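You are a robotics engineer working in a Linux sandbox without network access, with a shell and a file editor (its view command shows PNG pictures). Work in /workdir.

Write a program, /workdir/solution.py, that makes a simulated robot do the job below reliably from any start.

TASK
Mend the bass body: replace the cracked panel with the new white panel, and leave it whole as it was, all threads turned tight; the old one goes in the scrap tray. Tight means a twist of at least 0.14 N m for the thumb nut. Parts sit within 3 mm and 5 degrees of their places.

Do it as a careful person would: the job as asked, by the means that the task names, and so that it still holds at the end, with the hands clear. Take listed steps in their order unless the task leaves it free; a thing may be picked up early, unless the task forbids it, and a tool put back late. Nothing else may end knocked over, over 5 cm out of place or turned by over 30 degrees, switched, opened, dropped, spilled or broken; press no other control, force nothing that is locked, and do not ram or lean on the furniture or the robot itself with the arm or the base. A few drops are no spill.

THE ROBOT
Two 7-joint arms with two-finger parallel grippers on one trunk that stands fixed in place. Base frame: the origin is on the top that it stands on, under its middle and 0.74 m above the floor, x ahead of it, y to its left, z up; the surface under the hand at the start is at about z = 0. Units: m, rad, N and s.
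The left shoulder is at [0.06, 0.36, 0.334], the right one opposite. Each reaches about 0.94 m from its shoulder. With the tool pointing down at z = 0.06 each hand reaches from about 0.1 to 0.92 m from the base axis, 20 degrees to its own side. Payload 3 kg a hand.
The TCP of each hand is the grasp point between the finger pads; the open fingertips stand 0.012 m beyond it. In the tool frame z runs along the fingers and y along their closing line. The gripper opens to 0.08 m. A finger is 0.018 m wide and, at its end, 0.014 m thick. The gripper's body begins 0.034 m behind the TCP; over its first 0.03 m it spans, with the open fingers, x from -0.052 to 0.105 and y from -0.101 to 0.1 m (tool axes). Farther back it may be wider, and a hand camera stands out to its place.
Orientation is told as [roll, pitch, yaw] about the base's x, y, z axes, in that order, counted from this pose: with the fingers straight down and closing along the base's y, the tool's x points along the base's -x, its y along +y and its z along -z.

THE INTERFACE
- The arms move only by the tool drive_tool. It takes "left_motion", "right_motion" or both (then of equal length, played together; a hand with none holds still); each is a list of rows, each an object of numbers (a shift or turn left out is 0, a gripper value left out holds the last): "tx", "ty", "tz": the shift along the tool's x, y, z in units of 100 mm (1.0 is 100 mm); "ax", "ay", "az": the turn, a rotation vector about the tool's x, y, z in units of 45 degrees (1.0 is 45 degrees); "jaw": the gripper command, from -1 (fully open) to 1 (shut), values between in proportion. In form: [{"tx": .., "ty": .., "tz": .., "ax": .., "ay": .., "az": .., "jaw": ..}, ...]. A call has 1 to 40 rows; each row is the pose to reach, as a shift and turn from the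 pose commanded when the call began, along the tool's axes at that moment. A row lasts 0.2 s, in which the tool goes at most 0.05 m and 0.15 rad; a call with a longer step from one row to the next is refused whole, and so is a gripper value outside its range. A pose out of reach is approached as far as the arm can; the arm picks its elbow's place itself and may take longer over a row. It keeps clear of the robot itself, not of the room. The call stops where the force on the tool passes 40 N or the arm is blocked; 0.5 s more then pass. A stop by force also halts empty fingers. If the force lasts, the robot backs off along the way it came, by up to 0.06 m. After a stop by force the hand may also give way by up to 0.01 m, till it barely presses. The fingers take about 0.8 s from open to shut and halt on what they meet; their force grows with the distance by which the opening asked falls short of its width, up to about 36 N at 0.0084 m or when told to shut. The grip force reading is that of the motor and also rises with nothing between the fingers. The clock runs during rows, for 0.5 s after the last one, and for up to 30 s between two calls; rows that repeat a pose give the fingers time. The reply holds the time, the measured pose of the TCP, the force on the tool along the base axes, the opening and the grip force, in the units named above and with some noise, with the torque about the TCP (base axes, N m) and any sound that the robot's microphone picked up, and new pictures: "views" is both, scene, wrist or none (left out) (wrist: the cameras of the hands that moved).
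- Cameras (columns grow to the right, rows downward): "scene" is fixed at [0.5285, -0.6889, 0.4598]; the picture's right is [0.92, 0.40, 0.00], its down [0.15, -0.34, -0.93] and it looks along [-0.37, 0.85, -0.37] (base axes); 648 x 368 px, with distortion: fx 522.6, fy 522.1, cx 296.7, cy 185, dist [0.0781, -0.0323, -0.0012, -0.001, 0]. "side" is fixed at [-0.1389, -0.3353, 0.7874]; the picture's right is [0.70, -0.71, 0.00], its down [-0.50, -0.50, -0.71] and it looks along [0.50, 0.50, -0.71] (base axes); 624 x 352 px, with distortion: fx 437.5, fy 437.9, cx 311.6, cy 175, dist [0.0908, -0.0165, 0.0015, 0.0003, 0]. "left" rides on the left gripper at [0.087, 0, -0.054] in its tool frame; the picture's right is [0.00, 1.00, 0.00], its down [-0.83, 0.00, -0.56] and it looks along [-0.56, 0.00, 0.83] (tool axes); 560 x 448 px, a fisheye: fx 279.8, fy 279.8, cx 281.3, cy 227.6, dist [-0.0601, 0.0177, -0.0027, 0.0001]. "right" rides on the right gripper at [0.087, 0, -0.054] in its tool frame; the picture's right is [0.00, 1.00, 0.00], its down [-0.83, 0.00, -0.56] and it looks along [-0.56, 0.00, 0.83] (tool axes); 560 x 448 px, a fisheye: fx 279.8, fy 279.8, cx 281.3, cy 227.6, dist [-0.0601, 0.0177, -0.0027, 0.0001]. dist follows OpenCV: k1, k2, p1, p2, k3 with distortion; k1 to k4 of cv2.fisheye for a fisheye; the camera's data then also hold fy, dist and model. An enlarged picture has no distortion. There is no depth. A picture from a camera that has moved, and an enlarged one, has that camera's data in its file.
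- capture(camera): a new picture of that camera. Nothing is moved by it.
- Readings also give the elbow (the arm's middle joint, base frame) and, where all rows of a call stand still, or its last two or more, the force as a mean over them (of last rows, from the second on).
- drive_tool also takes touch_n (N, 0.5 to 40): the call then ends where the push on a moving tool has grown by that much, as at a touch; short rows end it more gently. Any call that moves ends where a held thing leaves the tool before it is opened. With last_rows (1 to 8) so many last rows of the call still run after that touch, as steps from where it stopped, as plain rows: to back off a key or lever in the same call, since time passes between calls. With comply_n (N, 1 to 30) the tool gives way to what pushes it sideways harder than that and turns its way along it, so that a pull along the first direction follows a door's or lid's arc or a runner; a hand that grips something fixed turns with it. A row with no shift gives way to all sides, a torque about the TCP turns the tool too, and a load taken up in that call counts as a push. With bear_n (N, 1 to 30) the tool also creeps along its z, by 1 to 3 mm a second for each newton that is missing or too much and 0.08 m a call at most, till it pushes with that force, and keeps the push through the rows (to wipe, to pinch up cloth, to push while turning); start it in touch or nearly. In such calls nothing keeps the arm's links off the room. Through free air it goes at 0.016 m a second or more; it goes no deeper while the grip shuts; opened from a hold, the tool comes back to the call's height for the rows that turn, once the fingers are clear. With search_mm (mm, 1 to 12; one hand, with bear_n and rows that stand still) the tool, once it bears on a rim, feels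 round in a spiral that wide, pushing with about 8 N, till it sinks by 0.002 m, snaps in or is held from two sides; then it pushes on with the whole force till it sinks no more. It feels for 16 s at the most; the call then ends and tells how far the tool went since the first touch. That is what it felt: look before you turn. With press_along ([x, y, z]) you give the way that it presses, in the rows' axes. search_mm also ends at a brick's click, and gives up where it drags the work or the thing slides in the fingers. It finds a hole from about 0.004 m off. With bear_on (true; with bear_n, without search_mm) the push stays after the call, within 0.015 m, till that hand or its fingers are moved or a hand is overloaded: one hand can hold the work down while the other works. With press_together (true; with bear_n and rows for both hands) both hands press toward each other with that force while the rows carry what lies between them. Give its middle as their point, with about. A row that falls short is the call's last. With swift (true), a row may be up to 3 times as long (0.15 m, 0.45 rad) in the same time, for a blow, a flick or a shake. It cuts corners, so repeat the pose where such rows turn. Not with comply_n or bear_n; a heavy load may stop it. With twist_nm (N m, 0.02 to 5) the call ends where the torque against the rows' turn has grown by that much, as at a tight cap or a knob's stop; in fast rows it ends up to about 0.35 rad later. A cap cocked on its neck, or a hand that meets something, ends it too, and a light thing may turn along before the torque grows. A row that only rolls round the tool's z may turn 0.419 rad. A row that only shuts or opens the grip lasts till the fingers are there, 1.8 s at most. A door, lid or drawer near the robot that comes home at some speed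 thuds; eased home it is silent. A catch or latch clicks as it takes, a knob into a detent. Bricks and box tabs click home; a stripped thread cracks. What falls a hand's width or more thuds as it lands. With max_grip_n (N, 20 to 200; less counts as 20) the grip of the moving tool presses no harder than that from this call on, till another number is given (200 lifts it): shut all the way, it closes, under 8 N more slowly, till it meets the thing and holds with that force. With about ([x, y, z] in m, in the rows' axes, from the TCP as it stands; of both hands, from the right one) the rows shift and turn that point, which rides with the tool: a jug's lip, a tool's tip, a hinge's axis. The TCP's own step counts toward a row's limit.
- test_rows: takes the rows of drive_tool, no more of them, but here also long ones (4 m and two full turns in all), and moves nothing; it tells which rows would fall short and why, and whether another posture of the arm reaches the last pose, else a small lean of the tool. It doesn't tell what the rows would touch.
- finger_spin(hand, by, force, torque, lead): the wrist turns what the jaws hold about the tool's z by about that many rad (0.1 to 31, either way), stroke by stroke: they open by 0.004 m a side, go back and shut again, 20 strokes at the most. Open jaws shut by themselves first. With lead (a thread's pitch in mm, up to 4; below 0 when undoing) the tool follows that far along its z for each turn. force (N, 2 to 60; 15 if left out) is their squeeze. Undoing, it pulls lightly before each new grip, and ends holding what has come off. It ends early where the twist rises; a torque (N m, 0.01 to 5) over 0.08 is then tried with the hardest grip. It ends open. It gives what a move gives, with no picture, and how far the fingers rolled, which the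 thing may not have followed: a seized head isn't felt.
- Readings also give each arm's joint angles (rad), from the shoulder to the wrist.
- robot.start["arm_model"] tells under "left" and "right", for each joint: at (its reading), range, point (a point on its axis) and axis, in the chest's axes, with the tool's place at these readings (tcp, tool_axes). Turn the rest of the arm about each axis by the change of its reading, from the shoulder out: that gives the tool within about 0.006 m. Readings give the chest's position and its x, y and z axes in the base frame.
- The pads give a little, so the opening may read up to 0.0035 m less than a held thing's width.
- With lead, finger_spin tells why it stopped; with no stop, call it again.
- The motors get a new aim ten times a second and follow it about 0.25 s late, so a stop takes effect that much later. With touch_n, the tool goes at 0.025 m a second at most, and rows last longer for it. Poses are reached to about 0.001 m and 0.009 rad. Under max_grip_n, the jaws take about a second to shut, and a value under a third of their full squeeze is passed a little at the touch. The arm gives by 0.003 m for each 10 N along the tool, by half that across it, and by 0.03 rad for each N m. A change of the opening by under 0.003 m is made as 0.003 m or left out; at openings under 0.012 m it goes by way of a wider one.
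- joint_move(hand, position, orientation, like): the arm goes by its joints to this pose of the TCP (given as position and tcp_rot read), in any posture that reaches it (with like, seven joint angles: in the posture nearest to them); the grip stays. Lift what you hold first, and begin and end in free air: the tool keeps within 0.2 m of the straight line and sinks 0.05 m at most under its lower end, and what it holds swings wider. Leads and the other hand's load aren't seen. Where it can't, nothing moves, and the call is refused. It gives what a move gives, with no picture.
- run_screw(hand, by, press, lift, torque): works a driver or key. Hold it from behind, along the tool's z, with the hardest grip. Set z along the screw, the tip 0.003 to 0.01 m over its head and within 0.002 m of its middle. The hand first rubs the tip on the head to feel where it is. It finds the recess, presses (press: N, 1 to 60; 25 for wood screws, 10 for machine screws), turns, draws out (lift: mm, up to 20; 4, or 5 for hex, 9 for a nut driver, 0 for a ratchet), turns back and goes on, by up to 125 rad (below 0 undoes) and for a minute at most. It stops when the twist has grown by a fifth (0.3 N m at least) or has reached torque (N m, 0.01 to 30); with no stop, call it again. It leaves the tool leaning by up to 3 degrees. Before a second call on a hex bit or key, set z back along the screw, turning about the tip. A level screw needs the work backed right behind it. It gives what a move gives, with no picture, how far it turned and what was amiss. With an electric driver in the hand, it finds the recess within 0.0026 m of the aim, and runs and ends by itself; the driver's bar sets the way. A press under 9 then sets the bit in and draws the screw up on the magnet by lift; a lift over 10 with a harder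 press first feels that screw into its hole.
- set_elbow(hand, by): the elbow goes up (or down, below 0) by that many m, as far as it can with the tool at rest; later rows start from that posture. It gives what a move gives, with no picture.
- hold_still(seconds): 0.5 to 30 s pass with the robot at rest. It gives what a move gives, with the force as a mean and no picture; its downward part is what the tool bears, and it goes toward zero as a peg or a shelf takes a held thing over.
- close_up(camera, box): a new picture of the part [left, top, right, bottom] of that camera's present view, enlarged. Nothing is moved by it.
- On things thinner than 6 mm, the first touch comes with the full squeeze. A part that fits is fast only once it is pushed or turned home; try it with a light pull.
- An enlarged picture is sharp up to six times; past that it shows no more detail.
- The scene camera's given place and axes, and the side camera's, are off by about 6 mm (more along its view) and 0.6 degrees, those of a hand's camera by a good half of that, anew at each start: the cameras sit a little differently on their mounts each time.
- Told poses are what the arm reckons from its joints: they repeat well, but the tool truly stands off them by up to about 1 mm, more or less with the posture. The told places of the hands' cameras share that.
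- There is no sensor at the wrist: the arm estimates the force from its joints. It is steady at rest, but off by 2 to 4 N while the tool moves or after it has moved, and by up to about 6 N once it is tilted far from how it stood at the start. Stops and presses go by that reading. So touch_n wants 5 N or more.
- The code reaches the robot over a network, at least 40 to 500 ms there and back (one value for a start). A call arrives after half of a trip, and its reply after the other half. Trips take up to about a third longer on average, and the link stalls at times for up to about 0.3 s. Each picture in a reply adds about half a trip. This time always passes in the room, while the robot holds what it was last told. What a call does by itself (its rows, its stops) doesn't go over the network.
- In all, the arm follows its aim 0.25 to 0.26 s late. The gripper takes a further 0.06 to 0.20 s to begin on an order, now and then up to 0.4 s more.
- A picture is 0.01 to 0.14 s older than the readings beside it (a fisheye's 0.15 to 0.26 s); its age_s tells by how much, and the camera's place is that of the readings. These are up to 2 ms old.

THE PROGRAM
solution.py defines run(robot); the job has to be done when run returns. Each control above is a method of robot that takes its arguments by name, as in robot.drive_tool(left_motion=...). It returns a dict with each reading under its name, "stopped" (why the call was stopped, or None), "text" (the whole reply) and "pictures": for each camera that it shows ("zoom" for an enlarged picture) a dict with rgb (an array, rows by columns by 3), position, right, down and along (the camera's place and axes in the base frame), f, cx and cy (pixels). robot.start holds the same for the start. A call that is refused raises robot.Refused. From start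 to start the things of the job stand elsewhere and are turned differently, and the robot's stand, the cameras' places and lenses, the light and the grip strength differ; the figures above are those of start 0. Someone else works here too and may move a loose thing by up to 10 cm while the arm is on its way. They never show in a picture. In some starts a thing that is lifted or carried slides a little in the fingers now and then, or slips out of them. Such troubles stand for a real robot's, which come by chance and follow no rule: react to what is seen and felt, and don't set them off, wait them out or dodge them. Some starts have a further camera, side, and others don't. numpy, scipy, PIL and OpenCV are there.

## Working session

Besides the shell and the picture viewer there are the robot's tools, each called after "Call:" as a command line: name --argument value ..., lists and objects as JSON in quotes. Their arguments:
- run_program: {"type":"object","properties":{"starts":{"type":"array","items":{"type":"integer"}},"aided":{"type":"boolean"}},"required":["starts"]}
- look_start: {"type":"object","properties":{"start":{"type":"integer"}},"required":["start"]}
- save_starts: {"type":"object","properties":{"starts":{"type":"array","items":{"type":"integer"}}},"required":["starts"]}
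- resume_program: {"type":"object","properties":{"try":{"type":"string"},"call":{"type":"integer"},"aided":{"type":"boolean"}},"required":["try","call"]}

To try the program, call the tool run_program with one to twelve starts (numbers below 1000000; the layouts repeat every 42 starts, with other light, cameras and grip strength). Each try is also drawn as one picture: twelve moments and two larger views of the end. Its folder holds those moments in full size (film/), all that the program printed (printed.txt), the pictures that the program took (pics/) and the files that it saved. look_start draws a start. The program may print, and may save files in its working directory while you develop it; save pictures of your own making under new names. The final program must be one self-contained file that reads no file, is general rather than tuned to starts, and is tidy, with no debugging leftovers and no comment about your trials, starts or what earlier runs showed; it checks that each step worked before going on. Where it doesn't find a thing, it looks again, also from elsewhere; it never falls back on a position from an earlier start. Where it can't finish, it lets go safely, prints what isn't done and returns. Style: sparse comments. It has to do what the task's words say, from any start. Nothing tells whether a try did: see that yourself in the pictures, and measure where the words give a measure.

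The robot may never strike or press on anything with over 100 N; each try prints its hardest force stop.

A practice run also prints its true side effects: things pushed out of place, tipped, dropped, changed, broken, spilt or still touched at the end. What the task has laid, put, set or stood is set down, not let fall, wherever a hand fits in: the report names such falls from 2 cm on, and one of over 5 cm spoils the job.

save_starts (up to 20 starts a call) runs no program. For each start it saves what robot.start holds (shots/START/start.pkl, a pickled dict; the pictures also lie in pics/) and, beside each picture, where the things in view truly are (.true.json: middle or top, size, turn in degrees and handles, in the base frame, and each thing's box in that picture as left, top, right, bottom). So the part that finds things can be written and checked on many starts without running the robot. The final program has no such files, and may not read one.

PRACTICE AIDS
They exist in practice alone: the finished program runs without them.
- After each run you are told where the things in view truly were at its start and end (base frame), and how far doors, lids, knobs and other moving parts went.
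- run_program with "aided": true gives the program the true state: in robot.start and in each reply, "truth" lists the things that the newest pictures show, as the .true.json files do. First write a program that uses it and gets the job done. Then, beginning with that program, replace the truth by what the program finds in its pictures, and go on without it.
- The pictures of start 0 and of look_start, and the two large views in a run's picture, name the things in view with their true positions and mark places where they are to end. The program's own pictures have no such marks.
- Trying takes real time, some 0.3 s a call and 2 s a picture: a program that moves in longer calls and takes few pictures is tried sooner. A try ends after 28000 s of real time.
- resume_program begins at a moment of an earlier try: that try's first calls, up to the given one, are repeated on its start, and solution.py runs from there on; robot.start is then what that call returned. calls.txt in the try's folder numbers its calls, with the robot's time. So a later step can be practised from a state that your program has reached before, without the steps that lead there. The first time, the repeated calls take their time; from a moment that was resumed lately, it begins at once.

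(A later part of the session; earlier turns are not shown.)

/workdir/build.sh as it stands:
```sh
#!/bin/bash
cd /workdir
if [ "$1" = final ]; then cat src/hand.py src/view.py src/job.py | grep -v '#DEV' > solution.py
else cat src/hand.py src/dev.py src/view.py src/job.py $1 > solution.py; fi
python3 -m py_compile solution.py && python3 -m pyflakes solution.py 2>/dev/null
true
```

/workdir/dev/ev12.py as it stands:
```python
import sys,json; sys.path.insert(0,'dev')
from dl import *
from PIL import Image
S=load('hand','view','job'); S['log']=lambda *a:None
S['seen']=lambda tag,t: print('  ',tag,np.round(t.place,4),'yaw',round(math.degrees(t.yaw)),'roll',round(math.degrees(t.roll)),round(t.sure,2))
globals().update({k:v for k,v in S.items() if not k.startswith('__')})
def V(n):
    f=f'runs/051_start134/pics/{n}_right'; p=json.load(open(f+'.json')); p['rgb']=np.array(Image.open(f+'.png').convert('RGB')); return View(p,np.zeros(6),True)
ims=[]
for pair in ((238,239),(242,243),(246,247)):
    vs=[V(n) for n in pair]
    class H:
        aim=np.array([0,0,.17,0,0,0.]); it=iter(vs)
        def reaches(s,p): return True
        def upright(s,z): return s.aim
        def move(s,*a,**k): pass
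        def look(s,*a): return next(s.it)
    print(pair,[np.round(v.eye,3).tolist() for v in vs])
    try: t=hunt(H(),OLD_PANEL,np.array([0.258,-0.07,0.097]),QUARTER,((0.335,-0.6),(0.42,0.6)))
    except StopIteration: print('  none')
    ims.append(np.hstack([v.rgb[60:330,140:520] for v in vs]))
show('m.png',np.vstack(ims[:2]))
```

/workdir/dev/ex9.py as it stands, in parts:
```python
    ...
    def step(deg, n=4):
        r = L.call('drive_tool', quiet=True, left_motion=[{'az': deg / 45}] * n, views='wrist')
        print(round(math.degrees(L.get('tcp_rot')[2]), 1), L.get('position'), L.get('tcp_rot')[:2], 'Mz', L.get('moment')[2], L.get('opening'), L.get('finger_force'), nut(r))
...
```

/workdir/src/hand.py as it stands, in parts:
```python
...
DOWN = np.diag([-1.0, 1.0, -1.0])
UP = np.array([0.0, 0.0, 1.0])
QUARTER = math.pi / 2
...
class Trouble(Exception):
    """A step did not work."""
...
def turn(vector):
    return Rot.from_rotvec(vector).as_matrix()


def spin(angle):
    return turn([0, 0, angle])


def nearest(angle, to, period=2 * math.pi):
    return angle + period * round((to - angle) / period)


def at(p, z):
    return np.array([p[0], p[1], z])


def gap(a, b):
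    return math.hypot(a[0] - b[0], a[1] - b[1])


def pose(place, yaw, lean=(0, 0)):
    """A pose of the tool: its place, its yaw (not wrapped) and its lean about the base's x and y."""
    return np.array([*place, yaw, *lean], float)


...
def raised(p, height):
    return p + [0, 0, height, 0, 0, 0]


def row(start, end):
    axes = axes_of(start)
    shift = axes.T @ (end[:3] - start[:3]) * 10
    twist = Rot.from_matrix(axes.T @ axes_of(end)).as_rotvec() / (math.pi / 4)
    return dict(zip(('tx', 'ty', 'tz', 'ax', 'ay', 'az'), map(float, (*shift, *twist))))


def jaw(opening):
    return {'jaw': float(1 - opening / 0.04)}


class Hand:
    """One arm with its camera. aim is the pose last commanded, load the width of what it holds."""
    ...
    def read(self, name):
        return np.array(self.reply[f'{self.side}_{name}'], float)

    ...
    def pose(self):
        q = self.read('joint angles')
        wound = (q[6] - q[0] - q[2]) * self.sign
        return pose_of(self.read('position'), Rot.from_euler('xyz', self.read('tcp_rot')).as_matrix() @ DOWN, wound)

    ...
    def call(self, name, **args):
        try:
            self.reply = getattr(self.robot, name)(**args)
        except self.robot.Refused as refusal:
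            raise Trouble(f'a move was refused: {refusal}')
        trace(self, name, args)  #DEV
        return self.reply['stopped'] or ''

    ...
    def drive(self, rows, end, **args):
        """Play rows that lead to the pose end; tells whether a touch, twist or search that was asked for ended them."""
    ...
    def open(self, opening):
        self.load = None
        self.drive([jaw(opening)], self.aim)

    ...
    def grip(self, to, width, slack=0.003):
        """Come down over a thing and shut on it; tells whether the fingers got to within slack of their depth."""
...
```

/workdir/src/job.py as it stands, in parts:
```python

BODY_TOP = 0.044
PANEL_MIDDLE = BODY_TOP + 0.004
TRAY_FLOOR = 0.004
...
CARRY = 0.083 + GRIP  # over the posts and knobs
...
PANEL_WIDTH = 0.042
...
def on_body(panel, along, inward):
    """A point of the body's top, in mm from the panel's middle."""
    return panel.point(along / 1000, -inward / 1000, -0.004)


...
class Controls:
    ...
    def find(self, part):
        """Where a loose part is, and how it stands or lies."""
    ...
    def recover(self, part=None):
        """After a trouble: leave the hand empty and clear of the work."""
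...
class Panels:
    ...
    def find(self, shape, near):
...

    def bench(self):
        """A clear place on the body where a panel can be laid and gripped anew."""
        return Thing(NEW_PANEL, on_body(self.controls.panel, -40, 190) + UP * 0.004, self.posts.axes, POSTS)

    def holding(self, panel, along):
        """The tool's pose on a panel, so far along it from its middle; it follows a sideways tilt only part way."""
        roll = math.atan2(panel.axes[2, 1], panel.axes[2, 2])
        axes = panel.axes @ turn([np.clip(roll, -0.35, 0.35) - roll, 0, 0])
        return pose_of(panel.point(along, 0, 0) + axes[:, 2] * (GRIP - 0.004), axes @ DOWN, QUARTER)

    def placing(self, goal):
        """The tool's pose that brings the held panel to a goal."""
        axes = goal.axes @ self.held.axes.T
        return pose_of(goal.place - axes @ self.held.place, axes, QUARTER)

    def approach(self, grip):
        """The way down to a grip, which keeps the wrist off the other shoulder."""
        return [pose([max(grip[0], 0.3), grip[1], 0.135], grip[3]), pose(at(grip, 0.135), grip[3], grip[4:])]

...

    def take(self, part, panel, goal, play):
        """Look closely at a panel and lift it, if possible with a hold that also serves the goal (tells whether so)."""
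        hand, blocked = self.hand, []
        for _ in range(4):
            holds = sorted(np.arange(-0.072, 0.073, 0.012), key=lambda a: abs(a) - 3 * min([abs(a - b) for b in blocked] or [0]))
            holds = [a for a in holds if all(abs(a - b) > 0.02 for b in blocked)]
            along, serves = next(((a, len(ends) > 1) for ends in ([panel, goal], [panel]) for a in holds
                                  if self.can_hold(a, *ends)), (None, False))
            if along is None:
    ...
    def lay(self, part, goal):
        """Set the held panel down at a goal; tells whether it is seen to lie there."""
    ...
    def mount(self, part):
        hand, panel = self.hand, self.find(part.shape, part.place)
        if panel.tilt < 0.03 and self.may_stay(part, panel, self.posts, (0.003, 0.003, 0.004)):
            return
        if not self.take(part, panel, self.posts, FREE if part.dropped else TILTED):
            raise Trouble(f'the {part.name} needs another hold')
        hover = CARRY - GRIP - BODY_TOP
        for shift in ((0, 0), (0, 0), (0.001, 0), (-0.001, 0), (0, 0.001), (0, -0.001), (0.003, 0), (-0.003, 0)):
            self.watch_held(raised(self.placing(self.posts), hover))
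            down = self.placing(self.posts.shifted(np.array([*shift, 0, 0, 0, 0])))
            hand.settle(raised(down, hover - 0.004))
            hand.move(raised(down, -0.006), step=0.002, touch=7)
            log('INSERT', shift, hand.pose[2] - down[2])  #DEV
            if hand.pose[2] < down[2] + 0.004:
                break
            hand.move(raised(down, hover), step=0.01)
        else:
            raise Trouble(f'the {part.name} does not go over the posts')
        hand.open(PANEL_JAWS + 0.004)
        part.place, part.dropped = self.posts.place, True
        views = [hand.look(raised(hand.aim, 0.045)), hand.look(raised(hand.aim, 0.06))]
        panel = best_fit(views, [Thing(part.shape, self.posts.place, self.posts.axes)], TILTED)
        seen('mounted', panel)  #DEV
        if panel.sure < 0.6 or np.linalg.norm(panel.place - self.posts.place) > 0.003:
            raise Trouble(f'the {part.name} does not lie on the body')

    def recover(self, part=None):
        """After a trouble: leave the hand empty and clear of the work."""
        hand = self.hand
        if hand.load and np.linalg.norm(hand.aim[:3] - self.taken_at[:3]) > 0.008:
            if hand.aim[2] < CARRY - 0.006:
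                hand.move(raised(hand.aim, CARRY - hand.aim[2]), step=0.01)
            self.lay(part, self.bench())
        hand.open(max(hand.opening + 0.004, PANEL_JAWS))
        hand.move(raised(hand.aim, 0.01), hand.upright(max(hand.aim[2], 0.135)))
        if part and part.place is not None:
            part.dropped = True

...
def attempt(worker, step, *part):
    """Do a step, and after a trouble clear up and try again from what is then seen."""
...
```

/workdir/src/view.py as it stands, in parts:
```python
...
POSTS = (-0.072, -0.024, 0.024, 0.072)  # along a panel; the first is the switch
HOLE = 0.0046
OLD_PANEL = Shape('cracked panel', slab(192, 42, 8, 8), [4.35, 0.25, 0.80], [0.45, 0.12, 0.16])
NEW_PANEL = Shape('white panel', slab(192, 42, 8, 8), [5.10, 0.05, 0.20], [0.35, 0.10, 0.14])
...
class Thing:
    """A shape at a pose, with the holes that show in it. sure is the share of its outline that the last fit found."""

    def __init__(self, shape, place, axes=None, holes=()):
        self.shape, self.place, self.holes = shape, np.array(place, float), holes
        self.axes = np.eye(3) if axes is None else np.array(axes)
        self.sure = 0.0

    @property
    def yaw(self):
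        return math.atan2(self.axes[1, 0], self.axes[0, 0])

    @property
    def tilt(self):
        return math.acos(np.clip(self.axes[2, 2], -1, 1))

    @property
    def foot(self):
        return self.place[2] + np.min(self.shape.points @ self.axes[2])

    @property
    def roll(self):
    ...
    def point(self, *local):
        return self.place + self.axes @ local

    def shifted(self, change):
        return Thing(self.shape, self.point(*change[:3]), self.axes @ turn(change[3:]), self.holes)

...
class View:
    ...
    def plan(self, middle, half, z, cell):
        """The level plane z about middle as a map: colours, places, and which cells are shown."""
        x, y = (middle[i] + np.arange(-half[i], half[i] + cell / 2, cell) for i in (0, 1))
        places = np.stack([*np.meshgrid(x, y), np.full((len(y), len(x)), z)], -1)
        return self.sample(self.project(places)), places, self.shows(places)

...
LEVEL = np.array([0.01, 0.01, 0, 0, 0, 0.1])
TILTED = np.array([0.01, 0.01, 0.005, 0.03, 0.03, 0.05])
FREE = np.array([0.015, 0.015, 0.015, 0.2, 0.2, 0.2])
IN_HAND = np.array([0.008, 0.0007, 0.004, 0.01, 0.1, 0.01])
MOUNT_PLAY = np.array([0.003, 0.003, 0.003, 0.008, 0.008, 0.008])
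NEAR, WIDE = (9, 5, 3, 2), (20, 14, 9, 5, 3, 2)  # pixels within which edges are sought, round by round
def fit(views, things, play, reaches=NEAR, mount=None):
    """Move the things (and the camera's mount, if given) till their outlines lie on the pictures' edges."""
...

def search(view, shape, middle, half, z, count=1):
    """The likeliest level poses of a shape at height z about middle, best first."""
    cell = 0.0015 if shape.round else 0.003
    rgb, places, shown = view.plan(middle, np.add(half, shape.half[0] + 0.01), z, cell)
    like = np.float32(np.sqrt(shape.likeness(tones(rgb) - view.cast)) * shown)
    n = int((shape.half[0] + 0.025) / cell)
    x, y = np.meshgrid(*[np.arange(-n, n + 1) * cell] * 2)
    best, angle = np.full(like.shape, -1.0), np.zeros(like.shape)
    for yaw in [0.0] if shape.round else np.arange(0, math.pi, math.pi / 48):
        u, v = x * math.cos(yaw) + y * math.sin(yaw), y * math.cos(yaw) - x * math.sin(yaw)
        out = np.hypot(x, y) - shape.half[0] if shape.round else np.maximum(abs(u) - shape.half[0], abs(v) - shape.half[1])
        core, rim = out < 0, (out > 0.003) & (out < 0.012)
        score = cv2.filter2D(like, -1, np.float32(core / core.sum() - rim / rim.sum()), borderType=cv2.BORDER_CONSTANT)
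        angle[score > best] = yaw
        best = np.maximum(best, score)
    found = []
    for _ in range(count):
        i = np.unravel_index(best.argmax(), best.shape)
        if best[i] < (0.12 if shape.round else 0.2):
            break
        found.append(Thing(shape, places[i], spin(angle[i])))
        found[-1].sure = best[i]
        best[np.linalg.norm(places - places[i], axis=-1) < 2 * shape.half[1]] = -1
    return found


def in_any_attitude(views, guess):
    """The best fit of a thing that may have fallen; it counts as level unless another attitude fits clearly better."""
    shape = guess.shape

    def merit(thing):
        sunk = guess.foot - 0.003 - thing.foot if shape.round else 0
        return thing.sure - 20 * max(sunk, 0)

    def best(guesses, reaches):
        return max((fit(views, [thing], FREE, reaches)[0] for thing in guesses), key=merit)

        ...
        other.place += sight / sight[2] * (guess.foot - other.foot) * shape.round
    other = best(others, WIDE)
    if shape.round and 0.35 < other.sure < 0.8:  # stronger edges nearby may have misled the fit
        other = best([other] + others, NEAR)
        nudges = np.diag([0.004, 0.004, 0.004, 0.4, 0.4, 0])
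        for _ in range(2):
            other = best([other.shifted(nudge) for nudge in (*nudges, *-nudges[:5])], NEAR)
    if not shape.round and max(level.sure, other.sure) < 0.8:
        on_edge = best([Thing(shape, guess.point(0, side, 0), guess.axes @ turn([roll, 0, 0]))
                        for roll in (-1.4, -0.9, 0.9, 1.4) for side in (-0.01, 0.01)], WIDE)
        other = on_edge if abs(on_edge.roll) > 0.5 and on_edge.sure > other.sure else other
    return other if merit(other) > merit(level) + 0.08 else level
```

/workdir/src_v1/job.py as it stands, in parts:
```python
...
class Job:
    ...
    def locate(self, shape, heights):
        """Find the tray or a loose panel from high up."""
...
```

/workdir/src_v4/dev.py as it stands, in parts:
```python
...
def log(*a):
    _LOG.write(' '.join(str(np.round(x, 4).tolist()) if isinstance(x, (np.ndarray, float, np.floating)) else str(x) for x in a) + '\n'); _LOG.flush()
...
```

View /workdir/v/m.png

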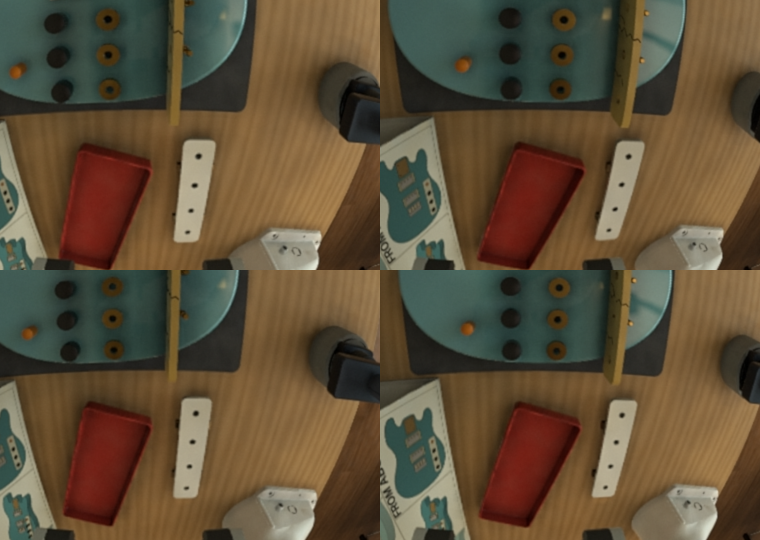

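```bash
cd /workdir && cat > dev/edit.py <<'E'
def edit(p, pairs):
    s=open(p).read()
    for a,b in pairs:
        assert s.count(a)==1,(a,s.count(a))
        s=s.replace(a,b)
    open(p,'w').write(s)
E
python3 - <<'E'
import sys; sys.path.insert(0,'dev')
from edit import edit
edit('src/view.py',[
('''def search(view, shape, middle, half, z, count=1):
    """The likeliest level poses of a shape at height z about middle, best first."""
    cell = 0.0015 if shape.round else 0.003
''','''def search(view, shape, middle, half, z, count=1, on_edge=False):
    """The likeliest level poses of a shape at height z about middle, best first."""
    cell, half_width = 0.0015 if shape.round else 0.003, 0.007 if on_edge else shape.half[1]
'''),
("abs(v) - shape.half[1])","abs(v) - half_width)"),
('''        found.append(Thing(shape, places[i], spin(angle[i])))''','''        found.append(Thing(shape, places[i], spin(angle[i])))'''),
('''    @property
    def lies(self):''','''    @property
    def on_edge(self):
        return abs(math.sin(self.roll)) > 0.65

    @property
    def lies(self):'''),
('''        on_edge = best([Thing(shape, guess.point(0, side, 0), guess.axes @ turn([roll, 0, 0]))
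                        for roll in (-1.4, -0.9, 0.9, 1.4) for side in (-0.01, 0.01)], WIDE)
        other = on_edge if abs(on_edge.roll) > 0.5 and on_edge.sure > other.sure else other
''','''        steep = best([guess.shifted(np.array([0, side, 0, roll, 0, 0])) for roll in (-1.4, -0.9, 0.9, 1.4)
                      for side in (-0.006, 0.006)], WIDE)
        other = steep if steep.on_edge and steep.sure > max(other.sure, 0.7) else other
'''),
])
edit('src/job.py',[
('''        found = []
        for guess in sorted(''','''        if shape in (OLD_PANEL, NEW_PANEL):
            guesses += [guess for floor in (BODY_TOP, 0) for guess in
                        search(views[1], shape, middle, (z * 0.8, z * 0.7), floor + shape.half[1], on_edge=True)]
        found = []
        for guess in sorted('''),
('''        roll = math.atan2(panel.axes[2, 1], panel.axes[2, 2])
        axes = panel.axes @ turn([np.clip(roll, -0.35, 0.35) - roll, 0, 0])
''','''        axes = panel.axes @ turn([np.clip(panel.roll, -0.35, 0.35) - panel.roll, 0, 0])
'''),
('''    def take(self, part, panel, goal, play):''','''    def locate(self, part):
        """Find a loose panel, and lay it flat if it stands on its edge."""
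        for _ in range(3):
            panel = self.find(part.shape, part.place)
            if not panel.on_edge:
                return panel
            self.lay_flat(part, panel)
        raise Trouble(f'the {part.name} does not lie flat')

    def lay_flat(self, part, panel):
        """Take a panel that stands on its edge by its faces, and set it down at a slant from which it tips face up."""
        hand = self.hand
        face = panel.axes[:, 2] * np.sign(panel.axes[2, 2])
        if face[2] < 0.15 and face @ (panel.place - self.posts.place) < 0:  # it has tipped off the posts
            face = -face
        side = -math.copysign(1, face @ spin(panel.yaw)[:, 1])
        for along in np.roll([0, -0.024, 0.024, -0.048], -part.misses):
            part.misses += 1
            edge = panel.point(along, math.copysign(PANEL_WIDTH / 2 - 0.008, panel.axes[2, 1]), 0)
            self.taken_at = pose(edge + UP * 0.004, nearest(panel.yaw, QUARTER, math.pi))
            if not hand.reaches(self.approach(self.taken_at) + [self.taken_at]):
                continue
            hand.move(*self.approach(self.taken_at), opening=0.036)
            if hand.grip(self.taken_at, 2 * part.shape.half[2]):
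                break
            hand.move(self.approach(self.taken_at)[1])
        else:
            raise Trouble(f'the {part.name} cannot be gripped where it stands')
        self.held = Thing(part.shape, [along, 0, PANEL_WIDTH / 2 - 0.004], DOWN @ turn([side * QUARTER, 0, 0]))
        hand.move(hand.upright(CARRY + PANEL_WIDTH - 0.012), step=0.006)
        self.lay_aside(part)

    def lay_aside(self, part):
        """Put the held panel on the bench; one held by its faces is left leaning, and sinks flat."""
        goal = self.bench()
        slant = 0.6 * (self.held.axes @ DOWN)[2, 1]
        self.lay(part, goal)

    def take(self, part, panel, goal, play):'''),
])
E
python3 dev/ev12.py
```

```text
(238, 239) [[0.3, -0.082, 0.324], [0.37, -0.083, 0.324]]
   cand [ 0.2811 -0.0501  0.0538] yaw 90 roll 0 0.41
   cand [ 0.2624 -0.0739  0.0364] yaw 90 roll 95 0.89
(242, 243) [[0.3, -0.081, 0.354], [0.37, -0.082, 0.354]]
   cand [ 0.2691 -0.0633  0.0678] yaw 90 roll 89 0.93
(246, 247) [[0.301, 0.038, 0.323], [0.371, 0.038, 0.324]]
   cand [0.4629 0.1447 0.0023] yaw 90 roll 0 0.45
   cand [0.4185 0.1427 0.0527] yaw 72 roll 0 0.18
   cand [0.2678 0.1436 0.0146] yaw 90 roll 0 0.36
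   cand [0.2678 0.1436 0.0148] yaw 90 roll 0 0.36
   cand [0.2677 0.1436 0.0144] yaw 90 roll 0 0.36
   cand [0.2751 0.0647 0.0359] yaw 95 roll -2 0.27
   cand [0.2668 0.0492 0.0157] yaw 89 roll 0 0.23
   cand [0.4182 0.1434 0.034 ] yaw 72 roll 0 0.17
  none
```

```bash
cd /workdir && python3 - <<'E'
import sys; sys.path.insert(0,'dev')
from edit import edit
s=open('src/job.py').read()
a=s.index("    def lay_flat(self, part, panel):"); b=s.index("    def take(self, part, panel, goal, play):")
s=s[:a]+'''    def lay_flat(self, part, panel):
        """Take a panel that stands on its edge by its faces, between the posts, and lay it aside face up."""
        hand, yaw = self.hand, nearest(panel.yaw, QUARTER, math.pi)
        face = panel.axes[:, 2] * math.copysign(1, panel.axes[2, 2])
        if face[2] < 0.15 and face @ (panel.place - self.posts.place) < 0:  # it has tipped off the posts
            face = -face
        between = nearest((self.posts.place - panel.place) @ panel.axes[:, 0], 0, POST_PITCH)
        for along in np.roll(between + np.array([0, -POST_PITCH, POST_PITCH]), -part.misses):
            part.misses += 1
            self.taken_at = pose(panel.point(along, math.copysign(0.016, panel.roll), 0) + UP * 0.006, yaw)
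            if hand.reaches(self.approach(self.taken_at) + [self.taken_at]):
                hand.move(*self.approach(self.taken_at), opening=0.036)
                side = -math.copysign(QUARTER, face @ spin(yaw)[:, 1])
                self.held = Thing(part.shape, [along, 0, 0.022], DOWN @ turn([side, 0, 0]))
                if hand.grip(self.taken_at, 2 * part.shape.half[2]):
                    return self.lay_aside(part)
                hand.move(self.approach(self.taken_at)[1])
        raise Trouble(f'the {part.name} cannot be gripped where it stands')

    def lay_aside(self, part):
        """Lay the held panel on a clear part of the body; one held on edge is left leaning, and tips flat."""
        hand, side = self.hand, round((DOWN @ self.held.axes)[2, 1])
        goal = Thing(part.shape, on_body(self.controls.panel, -40, 190), self.posts.axes @ turn([side * 1.17, 0, 0]), POSTS)
        goal.place[2] += BODY_TOP - goal.foot
        rise = CARRY + 0.029 * abs(side) - hand.aim[2]
        if rise > 0.006:
            hand.move(raised(hand.aim, rise), step=0.008)
        self.lay(part, goal)

'''+s[b:]
a=s.index("    def bench(self):"); b=s.index("    def holding(self")
s=s[:a]+s[b:]
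open('src/job.py','w').write(s)
edit('src/job.py',[
('''            if hand.aim[2] < CARRY - 0.006:
                hand.move(raised(hand.aim, CARRY - hand.aim[2]), step=0.01)
            self.lay(part, self.bench())
''','''            self.lay_aside(part)
'''),
('''            panel = self.find(part.shape, part.place)
            if gap(panel.place, self.tray.place) > 0.2:''','''            panel = self.locate(part)
            if gap(panel.place, self.tray.place) > 0.2:'''),
("hand, panel = self.hand, self.find(part.shape, part.place)","hand, panel = self.hand, self.locate(part)"),
("BODY_TOP = 0.044\n",""),
])
edit('src/view.py',[
("HOLE = 0.0046\n","POST_PITCH = 0.048\nHOLE = 0.0046\nBODY_TOP = 0.044\n"),
('''        steep = best([guess.shifted(np.array([0, side, 0, roll, 0, 0])) for roll in (-1.4, -0.9, 0.9, 1.4)
                      for side in (-0.006, 0.006)], WIDE)
        other = steep if steep.on_edge and steep.sure > max(other.sure, 0.7) else other
''','''        other = max([other, *fits_on_edge(views, guess)], key=merit)
'''),
('''def in_any_attitude(views, guess):''','''def fits_on_edge(views, guess):
    """The good fits of a panel that stands or leans on a long edge, on the body or on the table."""
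    floor = BODY_TOP if guess.place[2] > BODY_TOP else 0.002
    for roll in (-1.5, -0.9, 0.9, 1.5):
        for side in (-0.006, 0.006):
            start = guess.shifted(np.array([0, side, 0, roll, 0, 0]))
            start.place[2] += floor - start.foot
            thing, = fit(views, [start], ON_EDGE, WIDE)
            if thing.on_edge and thing.sure > 0.7 and abs(thing.foot - floor) < 0.006:
                yield thing


def in_any_attitude(views, guess):'''),
("IN_HAND = ","ON_EDGE = np.array([0.015, 0.002, 0.01, 0.3, 0.2, 0.05])\nIN_HAND = "),
])
E
python3 dev/ev12.py; cat src/sab.py; sed -n '/def scrap/,/def mount/p' src/job.py | head -12
```

```text
(238, 239) [[0.3, -0.082, 0.324], [0.37, -0.083, 0.324]]
   cand [ 0.2688 -0.0637  0.068 ] yaw 90 roll -90 0.9
(242, 243) [[0.3, -0.081, 0.354], [0.37, -0.082, 0.354]]
   cand [ 0.2689 -0.0633  0.0674] yaw 90 roll -91 0.93
(246, 247) [[0.301, 0.038, 0.323], [0.371, 0.038, 0.324]]
   cand [0.4629 0.1447 0.0023] yaw 90 roll 0 0.45
   cand [0.4185 0.1427 0.0527] yaw 72 roll 0 0.18
   cand [0.2678 0.1436 0.0146] yaw 90 roll 0 0.36
   cand [0.2678 0.1436 0.0148] yaw 90 roll 0 0.36
   cand [0.2677 0.1436 0.0144] yaw 90 roll 0 0.36
   cand [0.2751 0.0647 0.0359] yaw 95 roll -2 0.27
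   cand [0.2668 0.0492 0.0157] yaw 89 roll 0 0.23
   cand [0.4182 0.1434 0.034 ] yaw 72 roll 0 0.17
  none


_SAB.update(left=0.02, right=0.03)
TRIES = 9
    def scrap(self, part):
        if self.taken_at is None:
            if part.dropped:
                panel = self.find(part.shape, part.place)
                self.posts = Thing(part.shape, at(panel.place, PANEL_MIDDLE), spin(panel.yaw))
            self.take(part, self.posts, self.in_tray(), LEVEL)
        else:
            panel = self.locate(part)
            if gap(panel.place, self.tray.place) > 0.2:
                self.tray = self.find(TRAY, self.tray.place)
            if self.may_stay(part, panel, self.in_tray(), (0.03, 0.03, 0.006)):
                return
```

```bash
cd /workdir && cat > src/t13.py <<'E'


import pickle
_KEEP = []
_look = Hand.look
def _keep_look(self, *a, **k):
    v = _look(self, *a, **k)
    if len(_KEEP) < 8:
        _KEEP.append((dict(self.reply['pictures'][self.side]), v.fingers_apart, self.reply.get('truth')))
    return v
Hand.look = _keep_look

def run(robot):
    steps = plan(robot); c = steps[0][1]; p = steps[1][1]; h = p.hand; rng = np.random.default_rng(); n = 0
    def grab(part):
        if p.taken_at is None:
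            return p.take(part, p.posts, p.posts, LEVEL)
        if not p.take(part, p.locate(part), p.posts, FREE if part.dropped else TILTED):
            raise Trouble('needs another hold')
    for _, worker, *step in steps:
        try:
            if step[0] in (p.scrap, p.mount):
                part = step[1]
                attempt(p, grab, part)
                for k in range(5):
                    n += 1
                    try:
                        u = rng.uniform(0.003, 0.13); v = (-0.064 if part is p.old else 0.1) * u + rng.normal(0, 0.002)
                        to = p.placing(p.posts.shifted(np.array([u, v, 0, 0, 0, 0]))); to[2] = CARRY
                        d = np.array([0, 0.025 if part is p.old else -0.025, 0, 0, 0, 0]) * rng.integers(2)
                        h.move(pose(at(to - d, h.aim[2]), to[3], to[4:]), to - d, step=0.025)
                        h.load = None
                        h.drive([{**row(h.aim, to), **jaw(0.047)}, {**row(h.aim, to + d)}], to + d)
                        h.call('hold_still', seconds=1.5)
                    except Trouble as t:
                        log('SETUP FAILED', t)
                    t = next((t for t in h.reply['truth'] if t['name'] == part.shape.name), dict(centre=[0, 0, 0], yaw=0, tilt=-1))
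                    log('FELL', n, part.name, np.round((t['centre'] - p.posts.place) * 1000).tolist(), t['yaw'], t['tilt'])
                    part.place, part.dropped, part.fell = h.aim[:3], True, True
                    slip, t0 = part.place.copy(), h.reply['time_s']; _KEEP.clear()
                    try:
                        p.recover(part); attempt(p, grab, part); log('RESULT', n, 'ok', round(h.reply['time_s'] - t0))
                    finally:
                        pickle.dump(dict(looks=list(_KEEP), mount=h.mount, slip=slip, name=part.shape.name, fell=t), open(f'drop{n}.pkl', 'wb'))
                p.recover(part)
            attempt(worker, *step)
            if step[0] == c.come_back:
                break
        except Trouble as t:
            print('failed', n, t); return
    print('ok')
E
./build.sh src/t13.py
```

```text
(no output)
```

Call:
run_program --starts '[124,134,105,129,114,104]' --aided true

```text
start 124: the program ran to its end; ended at 1077 s after 563 calls; force stops 0; side effects: none; picture: runs/055_start124/film.png
truly, at the start (base frame, m): white panel middle [0.223, 0.275, 0.012], turned -90.0 degrees; thumb nut middle [0.254, 0.059, 0.056], turned -90.0 degrees; dome knob middle [0.254, 0.059, 0.071], turned -90.0 degrees; thumb nut middle [0.254, 0.011, 0.056], turned -90.0 degrees; dome knob middle [0.254, 0.011, 0.071], turned -90.0 degrees; thumb nut middle [0.254, -0.037, 0.056], turned -90.0 degrees; dome knob middle [0.254, -0.037, 0.071], turned -90.0 degrees; switch tip middle [0.254, -0.085, 0.067], turned -90.0 degrees; cracked panel middle [0.254, -0.013, 0.048], turned -90.0 degrees; scrap tray top [0.36, 0.332, 0.004], turned -97.0 degrees; leaflet middle [0.566, 0.361, 0.133], turned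 -93.0 degrees; scrap tray middle [0.36, 0.332, 0.013], turned -97.0 degrees; bass body middle [0.349, -0.09, 0.038], turned -90.0 degrees
truly, at the end (base frame, m): white panel middle [0.22, 0.289, 0.012], turned -91.0 degrees; thumb nut middle [0.329, 0.101, 0.048], turned 130.0 degrees; dome knob middle [0.38, 0.099, 0.053], turned -90.0 degrees; thumb nut middle [0.329, 0.066, 0.048], turned 126.0 degrees; dome knob middle [0.379, 0.063, 0.053], turned -90.0 degrees; thumb nut middle [0.328, 0.03, 0.048], turned 124.0 degrees; dome knob middle [0.379, 0.028, 0.053], turned -90.0 degrees; switch tip middle [0.427, 0.072, 0.054], turned -90.0 degrees; cracked panel middle [0.292, 0.038, 0.05], turned -89.0 degrees; scrap tray top [0.36, 0.332, 0.004], turned -97.0 degrees; bass body middle [0.349, -0.09, 0.038], turned -90.0 degrees; scrap tray middle [0.36, 0.332, 0.013], turned -97.0 degrees; leaflet middle [0.566, 0.361, 0.133], turned -93.0 degrees
Trying again, as the cracked panel is not where it was.
Trying again, as the cracked panel is not where it was.
Trying again, as the cracked panel cannot be gripped where it lies.
Trying again, as the cracked panel cannot be gripped where it lies.
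Trying again, as the cracked panel cannot be gripped where it lies.
Trying again, as the cracked panel cannot be gripped where it lies.
Trying again, as the cracked panel cannot be gripped where it lies.
Trying again, as the cracked panel cannot be gripped where it lies.
Trying again, as the cracked panel cannot be gripped where it lies.
failed 4 the cracked panel cannot be gripped where it lies

start 134: the program ran to its end; ended at 1180 s after 589 calls; force stops 0; side effects: none; picture: runs/055_start134/film.png
truly, at the start (base frame, m): white panel middle [0.223, 0.175, 0.012], turned -90.0 degrees; thumb nut middle [0.254, -0.041, 0.056], turned -90.0 degrees; dome knob middle [0.254, -0.041, 0.071], turned -90.0 degrees; thumb nut middle [0.254, -0.089, 0.056], turned -90.0 degrees; dome knob middle [0.254, -0.089, 0.071], turned -90.0 degrees; thumb nut middle [0.254, -0.137, 0.056], turned -90.0 degrees; dome knob middle [0.254, -0.137, 0.071], turned -90.0 degrees; switch tip middle [0.254, -0.185, 0.067], turned -90.0 degrees; cracked panel middle [0.254, -0.113, 0.048], turned -90.0 degrees; scrap tray top [0.365, 0.216, 0.004], turned -108.0 degrees; leaflet middle [0.577, 0.26, 0.133], turned -90.0 degrees; bass body middle [0.349, -0.19, 0.038], turned -90.0 degrees; scrap tray middle [0.365, 0.216, 0.013], turned -108.0 degrees
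truly, at the end (base frame, m): white panel middle [0.255, -0.112, 0.048], turned -90.0 degrees; thumb nut middle [0.33, -0.001, 0.048], turned 126.0 degrees; dome knob middle [0.38, 0.0, 0.053], turned -90.0 degrees; thumb nut middle [0.33, -0.036, 0.048], turned 125.0 degrees; dome knob middle [0.38, -0.035, 0.053], turned -90.0 degrees; thumb nut middle [0.329, -0.071, 0.048], turned 125.0 degrees; dome knob middle [0.38, -0.073, 0.053], turned -90.0 degrees; switch tip middle [0.426, -0.028, 0.054], turned -90.0 degrees; cracked panel middle [0.366, 0.216, 0.008], turned -108.0 degrees; scrap tray top [0.365, 0.216, 0.004], turned -108.0 degrees; bass body middle [0.35, -0.19, 0.038], turned -90.0 degrees; patch plug middle [0.291, -0.621, 0.007], turned 132.0 degrees; patch plug middle [0.249, -0.621, 0.007], turned 8.0 degrees; scrap tray middle [0.365, 0.216, 0.013], turned -108.0 degrees; power plug middle [0.207, -0.628, 0.006], turned 8.0 degrees
Trying again, as the right hand cannot reach there.
Trying again, as the right hand cannot reach there.
Trying again, as the right hand cannot reach there.
Trying again, as the right hand cannot reach there.
Trying again, as the grasp missed.
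Trying again, as the grasp missed.
Trying again, as a part slipped from the fingers.
Trying again, as the grasp missed.
Trying again, as a part slipped from the fingers.
Trying again, as the grasp missed.
ok

start 105: the program ran to its end; ended at 1152 s after 661 calls; force stops 1, the hardest at 40 N; side effects: none; picture: runs/055_start105/film.png
truly, at the start (base frame, m): white panel middle [0.224, 0.277, 0.012], turned -91.0 degrees; thumb nut middle [0.254, 0.059, 0.056], turned -90.0 degrees; dome knob middle [0.254, 0.059, 0.071], turned -90.0 degrees; thumb nut middle [0.254, 0.011, 0.056], turned -90.0 degrees; dome knob middle [0.254, 0.011, 0.071], turned -90.0 degrees; thumb nut middle [0.254, -0.037, 0.056], turned -90.0 degrees; dome knob middle [0.254, -0.037, 0.071], turned -90.0 degrees; switch tip middle [0.254, -0.085, 0.067], turned -90.0 degrees; cracked panel middle [0.254, -0.013, 0.048], turned -90.0 degrees; scrap tray top [0.321, 0.295, 0.004], turned -86.0 degrees; leaflet middle [0.567, 0.367, 0.133], turned -93.0 degrees; scrap tray middle [0.321, 0.295, 0.013], turned -86.0 degrees; bass body middle [0.349, -0.09, 0.038], turned -90.0 degrees
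truly, at the end (base frame, m): white panel middle [0.254, -0.014, 0.048], turned -90.0 degrees; thumb nut middle [0.328, 0.1, 0.048], turned 127.0 degrees; dome knob middle [0.378, 0.099, 0.053], turned -90.0 degrees; thumb nut middle [0.328, 0.064, 0.048], turned 127.0 degrees; dome knob middle [0.38, 0.064, 0.053], turned -90.0 degrees; thumb nut middle [0.325, 0.028, 0.048], turned 126.0 degrees; dome knob middle [0.379, 0.028, 0.053], turned -90.0 degrees; switch tip middle [0.425, 0.073, 0.054], turned -90.0 degrees; cracked panel middle [0.321, 0.296, 0.008], turned -86.0 degrees; scrap tray top [0.321, 0.295, 0.004], turned -86.0 degrees; bass body middle [0.349, -0.091, 0.038], turned -90.0 degrees; patch plug middle [0.291, -0.521, 0.007], turned 132.0 degrees; patch plug middle [0.249, -0.521, 0.007], turned 8.0 degrees; scrap tray middle [0.321, 0.295, 0.013], turned -86.0 degrees; power plug middle [0.207, -0.528, 0.006], turned 8.0 degrees; patch lead middle [0.27, -0.638, 0.003]
Trying again, as the cracked panel cannot be gripped where it lies.
Trying again, as the cracked panel cannot be gripped where it lies.
Trying again, as the cracked panel cannot be gripped where it lies.
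Trying again, as the cracked panel cannot be gripped where it lies.
Trying again, as the white panel does not lie on the body.
ok

start 129: the program ran to its end; ended at 890 s after 465 calls; force stops 0; side effects: none; picture: runs/055_start129/film.png
truly, at the start (base frame, m): white panel middle [0.273, 0.275, 0.012], turned -90.0 degrees; thumb nut middle [0.304, 0.059, 0.056], turned -90.0 degrees; dome knob middle [0.304, 0.059, 0.071], turned -90.0 degrees; thumb nut middle [0.304, 0.011, 0.056], turned -90.0 degrees; dome knob middle [0.304, 0.011, 0.071], turned -90.0 degrees; thumb nut middle [0.304, -0.037, 0.056], turned -90.0 degrees; dome knob middle [0.304, -0.037, 0.071], turned -90.0 degrees; switch tip middle [0.304, -0.085, 0.067], turned -90.0 degrees; cracked panel middle [0.304, -0.013, 0.048], turned -90.0 degrees; scrap tray top [0.401, 0.322, 0.004], turned -104.0 degrees; leaflet middle [0.618, 0.371, 0.133], turned -89.0 degrees; scrap tray middle [0.401, 0.322, 0.013], turned -104.0 degrees; bass body middle [0.399, -0.09, 0.038], turned -90.0 degrees
truly, at the end (base frame, m): white panel middle [0.273, 0.275, 0.012], turned -90.0 degrees; thumb nut middle [0.38, 0.1, 0.048], turned 136.0 degrees; dome knob middle [0.431, 0.1, 0.053], turned -90.0 degrees; thumb nut middle [0.378, 0.065, 0.048], turned 126.0 degrees; dome knob middle [0.43, 0.064, 0.053], turned -90.0 degrees; thumb nut middle [0.381, 0.028, 0.048], turned 126.0 degrees; dome knob middle [0.43, 0.028, 0.053], turned -90.0 degrees; switch tip middle [0.477, 0.071, 0.054], turned -90.0 degrees; cracked panel middle [0.343, 0.038, 0.05], turned -90.0 degrees; scrap tray top [0.401, 0.322, 0.004], turned -104.0 degrees; bass body middle [0.399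, -0.09, 0.038], turned -90.0 degrees; scrap tray middle [0.401, 0.322, 0.013], turned -104.0 degrees; leaflet middle [0.618, 0.371, 0.133], turned -89.0 degrees
Trying again, as the cracked panel cannot be gripped where it lies.
Trying again, as the cracked panel cannot be gripped where it lies.
Trying again, as the cracked panel cannot be gripped where it lies.
Trying again, as the cracked panel cannot be gripped where it lies.
Trying again, as the cracked panel cannot be gripped where it lies.
Trying again, as the cracked panel cannot be gripped where it lies.
Trying again, as the cracked panel cannot be gripped where it lies.
failed 1 the cracked panel cannot be gripped where it lies

start 114: the program ran to its end; ended at 497 s after 236 calls; force stops 0; side effects: none; picture: runs/055_start114/film.png
truly, at the start (base frame, m): white panel middle [0.223, 0.125, 0.012], turned -90.0 degrees; thumb nut middle [0.254, -0.091, 0.056], turned -90.0 degrees; dome knob middle [0.254, -0.091, 0.071], turned -90.0 degrees; thumb nut middle [0.254, -0.139, 0.056], turned -90.0 degrees; dome knob middle [0.254, -0.139, 0.071], turned -90.0 degrees; thumb nut middle [0.254, -0.187, 0.056], turned -90.0 degrees; dome knob middle [0.254, -0.187, 0.071], turned -90.0 degrees; switch tip middle [0.254, -0.235, 0.067], turned -90.0 degrees; cracked panel middle [0.254, -0.163, 0.048], turned -90.0 degrees; scrap tray top [0.347, 0.139, 0.004], turned -95.0 degrees; leaflet middle [0.554, 0.217, 0.133], turned -92.0 degrees; bass body middle [0.349, -0.24, 0.038], turned -90.0 degrees; scrap tray middle [0.347, 0.139, 0.013], turned -95.0 degrees
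truly, at the end (base frame, m): white panel middle [0.223, 0.125, 0.012], turned -90.0 degrees; thumb nut middle [0.329, -0.048, 0.048], turned 123.0 degrees; dome knob middle [0.38, -0.051, 0.053], turned -90.0 degrees; thumb nut middle [0.329, -0.084, 0.048], turned 126.0 degrees; dome knob middle [0.379, -0.085, 0.053], turned -90.0 degrees; thumb nut middle [0.329, -0.121, 0.048], turned 123.0 degrees; dome knob middle [0.38, -0.122, 0.053], turned -90.0 degrees; switch tip middle [0.427, -0.078, 0.054], turned -92.0 degrees; cracked panel middle [0.254, -0.163, 0.048], turned -90.0 degrees; scrap tray top [0.347, 0.139, 0.004], turned -95.0 degrees; bass body middle [0.349, -0.239, 0.038], turned -90.0 degrees; scrap tray middle [0.347, 0.139, 0.013], turned -95.0 degrees
Trying again, as the right hand cannot reach there.
Trying again, as the right hand cannot reach there.
Trying again, as the right hand cannot reach there.
Trying again, as the right hand cannot reach there.
Trying again, as the right hand cannot reach there.
Trying again, as the right hand cannot reach there.
Trying again, as the right hand cannot reach there.
failed 0 the right hand cannot reach there

start 104: the program ran to its end; ended at 1042 s after 472 calls; force stops 0; side effects: none; picture: runs/055_start104/film.png
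truly, at the start (base frame, m): white panel middle [0.273, 0.225, 0.012], turned -90.0 degrees; thumb nut middle [0.304, 0.009, 0.056], turned -90.0 degrees; dome knob middle [0.304, 0.009, 0.071], turned -90.0 degrees; thumb nut middle [0.304, -0.039, 0.056], turned -90.0 degrees; dome knob middle [0.304, -0.039, 0.071], turned -90.0 degrees; thumb nut middle [0.304, -0.087, 0.056], turned -90.0 degrees; dome knob middle [0.304, -0.087, 0.071], turned -90.0 degrees; switch tip middle [0.304, -0.135, 0.067], turned -90.0 degrees; cracked panel middle [0.304, -0.063, 0.048], turned -90.0 degrees; scrap tray top [0.386, 0.269, 0.004], turned -76.0 degrees; leaflet middle [0.624, 0.321, 0.133], turned -90.0 degrees; scrap tray middle [0.386, 0.269, 0.013], turned -76.0 degrees; bass body middle [0.399, -0.14, 0.038], turned -90.0 degrees
truly, at the end (base frame, m): white panel middle [0.306, -0.06, 0.048], turned -91.0 degrees; thumb nut middle [0.384, 0.051, 0.048], turned 133.0 degrees; dome knob middle [0.435, 0.051, 0.053], turned -91.0 degrees; thumb nut middle [0.384, 0.015, 0.048], turned 131.0 degrees; dome knob middle [0.435, 0.014, 0.053], turned -91.0 degrees; thumb nut middle [0.383, -0.023, 0.048], turned 128.0 degrees; dome knob middle [0.434, -0.021, 0.053], turned -91.0 degrees; switch tip middle [0.483, 0.02, 0.054], turned -91.0 degrees; cracked panel middle [0.386, 0.269, 0.008], turned -77.0 degrees; scrap tray top [0.386, 0.269, 0.004], turned -76.0 degrees; bass body middle [0.401, -0.138, 0.038], turned -91.0 degrees; patch plug middle [0.341, -0.571, 0.007], turned 132.0 degrees; patch plug middle [0.299, -0.571, 0.007], turned 8.0 degrees; power plug middle [0.257, -0.578, 0.006], turned 8.0 degrees; scrap tray middle [0.386, 0.269, 0.013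], turned -76.0 degrees; power plug middle [0.215, -0.578, 0.006], turned 98.0 degrees
ok
```

```bash
cd /workdir; ls; cat build.sh; wc -l src/*.py; cat dev/res.sh; cat dev/ctx.sh
```

```text
__pycache__
build.sh
dev
lay.py
mont.py
pics
runs
shots
solution.py
src
src_v1
src_v2
src_v3
src_v4
start0
v
#!/bin/bash
cd /workdir
if [ "$1" = final ]; then cat src/hand.py src/view.py src/job.py | grep -v '#DEV' > solution.py
else cat src/hand.py src/dev.py src/view.py src/job.py $1 > solution.py; fi
python3 -m py_compile solution.py && python3 -m pyflakes solution.py 2>/dev/null
true
  128 src/aid1.py
   86 src/aid2.py
   45 src/dev.py
  221 src/hand.py
  739 src/job.py
    4 src/sab.py
   18 src/t1.py
   21 src/t10.py
    4 src/t11.py
   16 src/t12.py
   51 src/t13.py
   20 src/t2.py
   24 src/t3.py
   18 src/t4.py
   17 src/t5.py
   17 src/t6.py
   27 src/t7.py
   13 src/t8.py
   54 src/t9.py
  339 src/view.py
 1862 total
#!/bin/bash
for d in runs/$1_start${2:-*}; do echo "== $d $(tail -1 $d/printed.txt | cut -c1-70)"; grep -n "FELL\|TROUBLE\|RESULT\|SETUP" $d/log.txt | sed 's/^[0-9]*:RESULT [0-9]* ok /=/; s/\.0//g; s/, /,/g; s/TROUBLE [a-z_]* /!/; s/FELL //; s/switch \|dome \|thumb \|the //g; s/\] [-0-9]* /]t/' | cut -c1-60 | tr '\n' ' '; echo; done
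#!/bin/bash
# usage: ctx.sh run pattern before after [nth]
f=runs/$1/log.txt; L=$(grep -n "$2" $f | sed -n "${5:-1}p" | cut -d: -f1); sed -n "$((L-$3)),$((L+$4))p" $f | sed 's/stopped in row \([0-9]*\) ([a-z]* hand): /STOP\1 /; s/the force on the tool changed by as much as was asked; the c*/touch/; s/, /,/g; s/  */ /g' | cut -c1-${W:-200}
```

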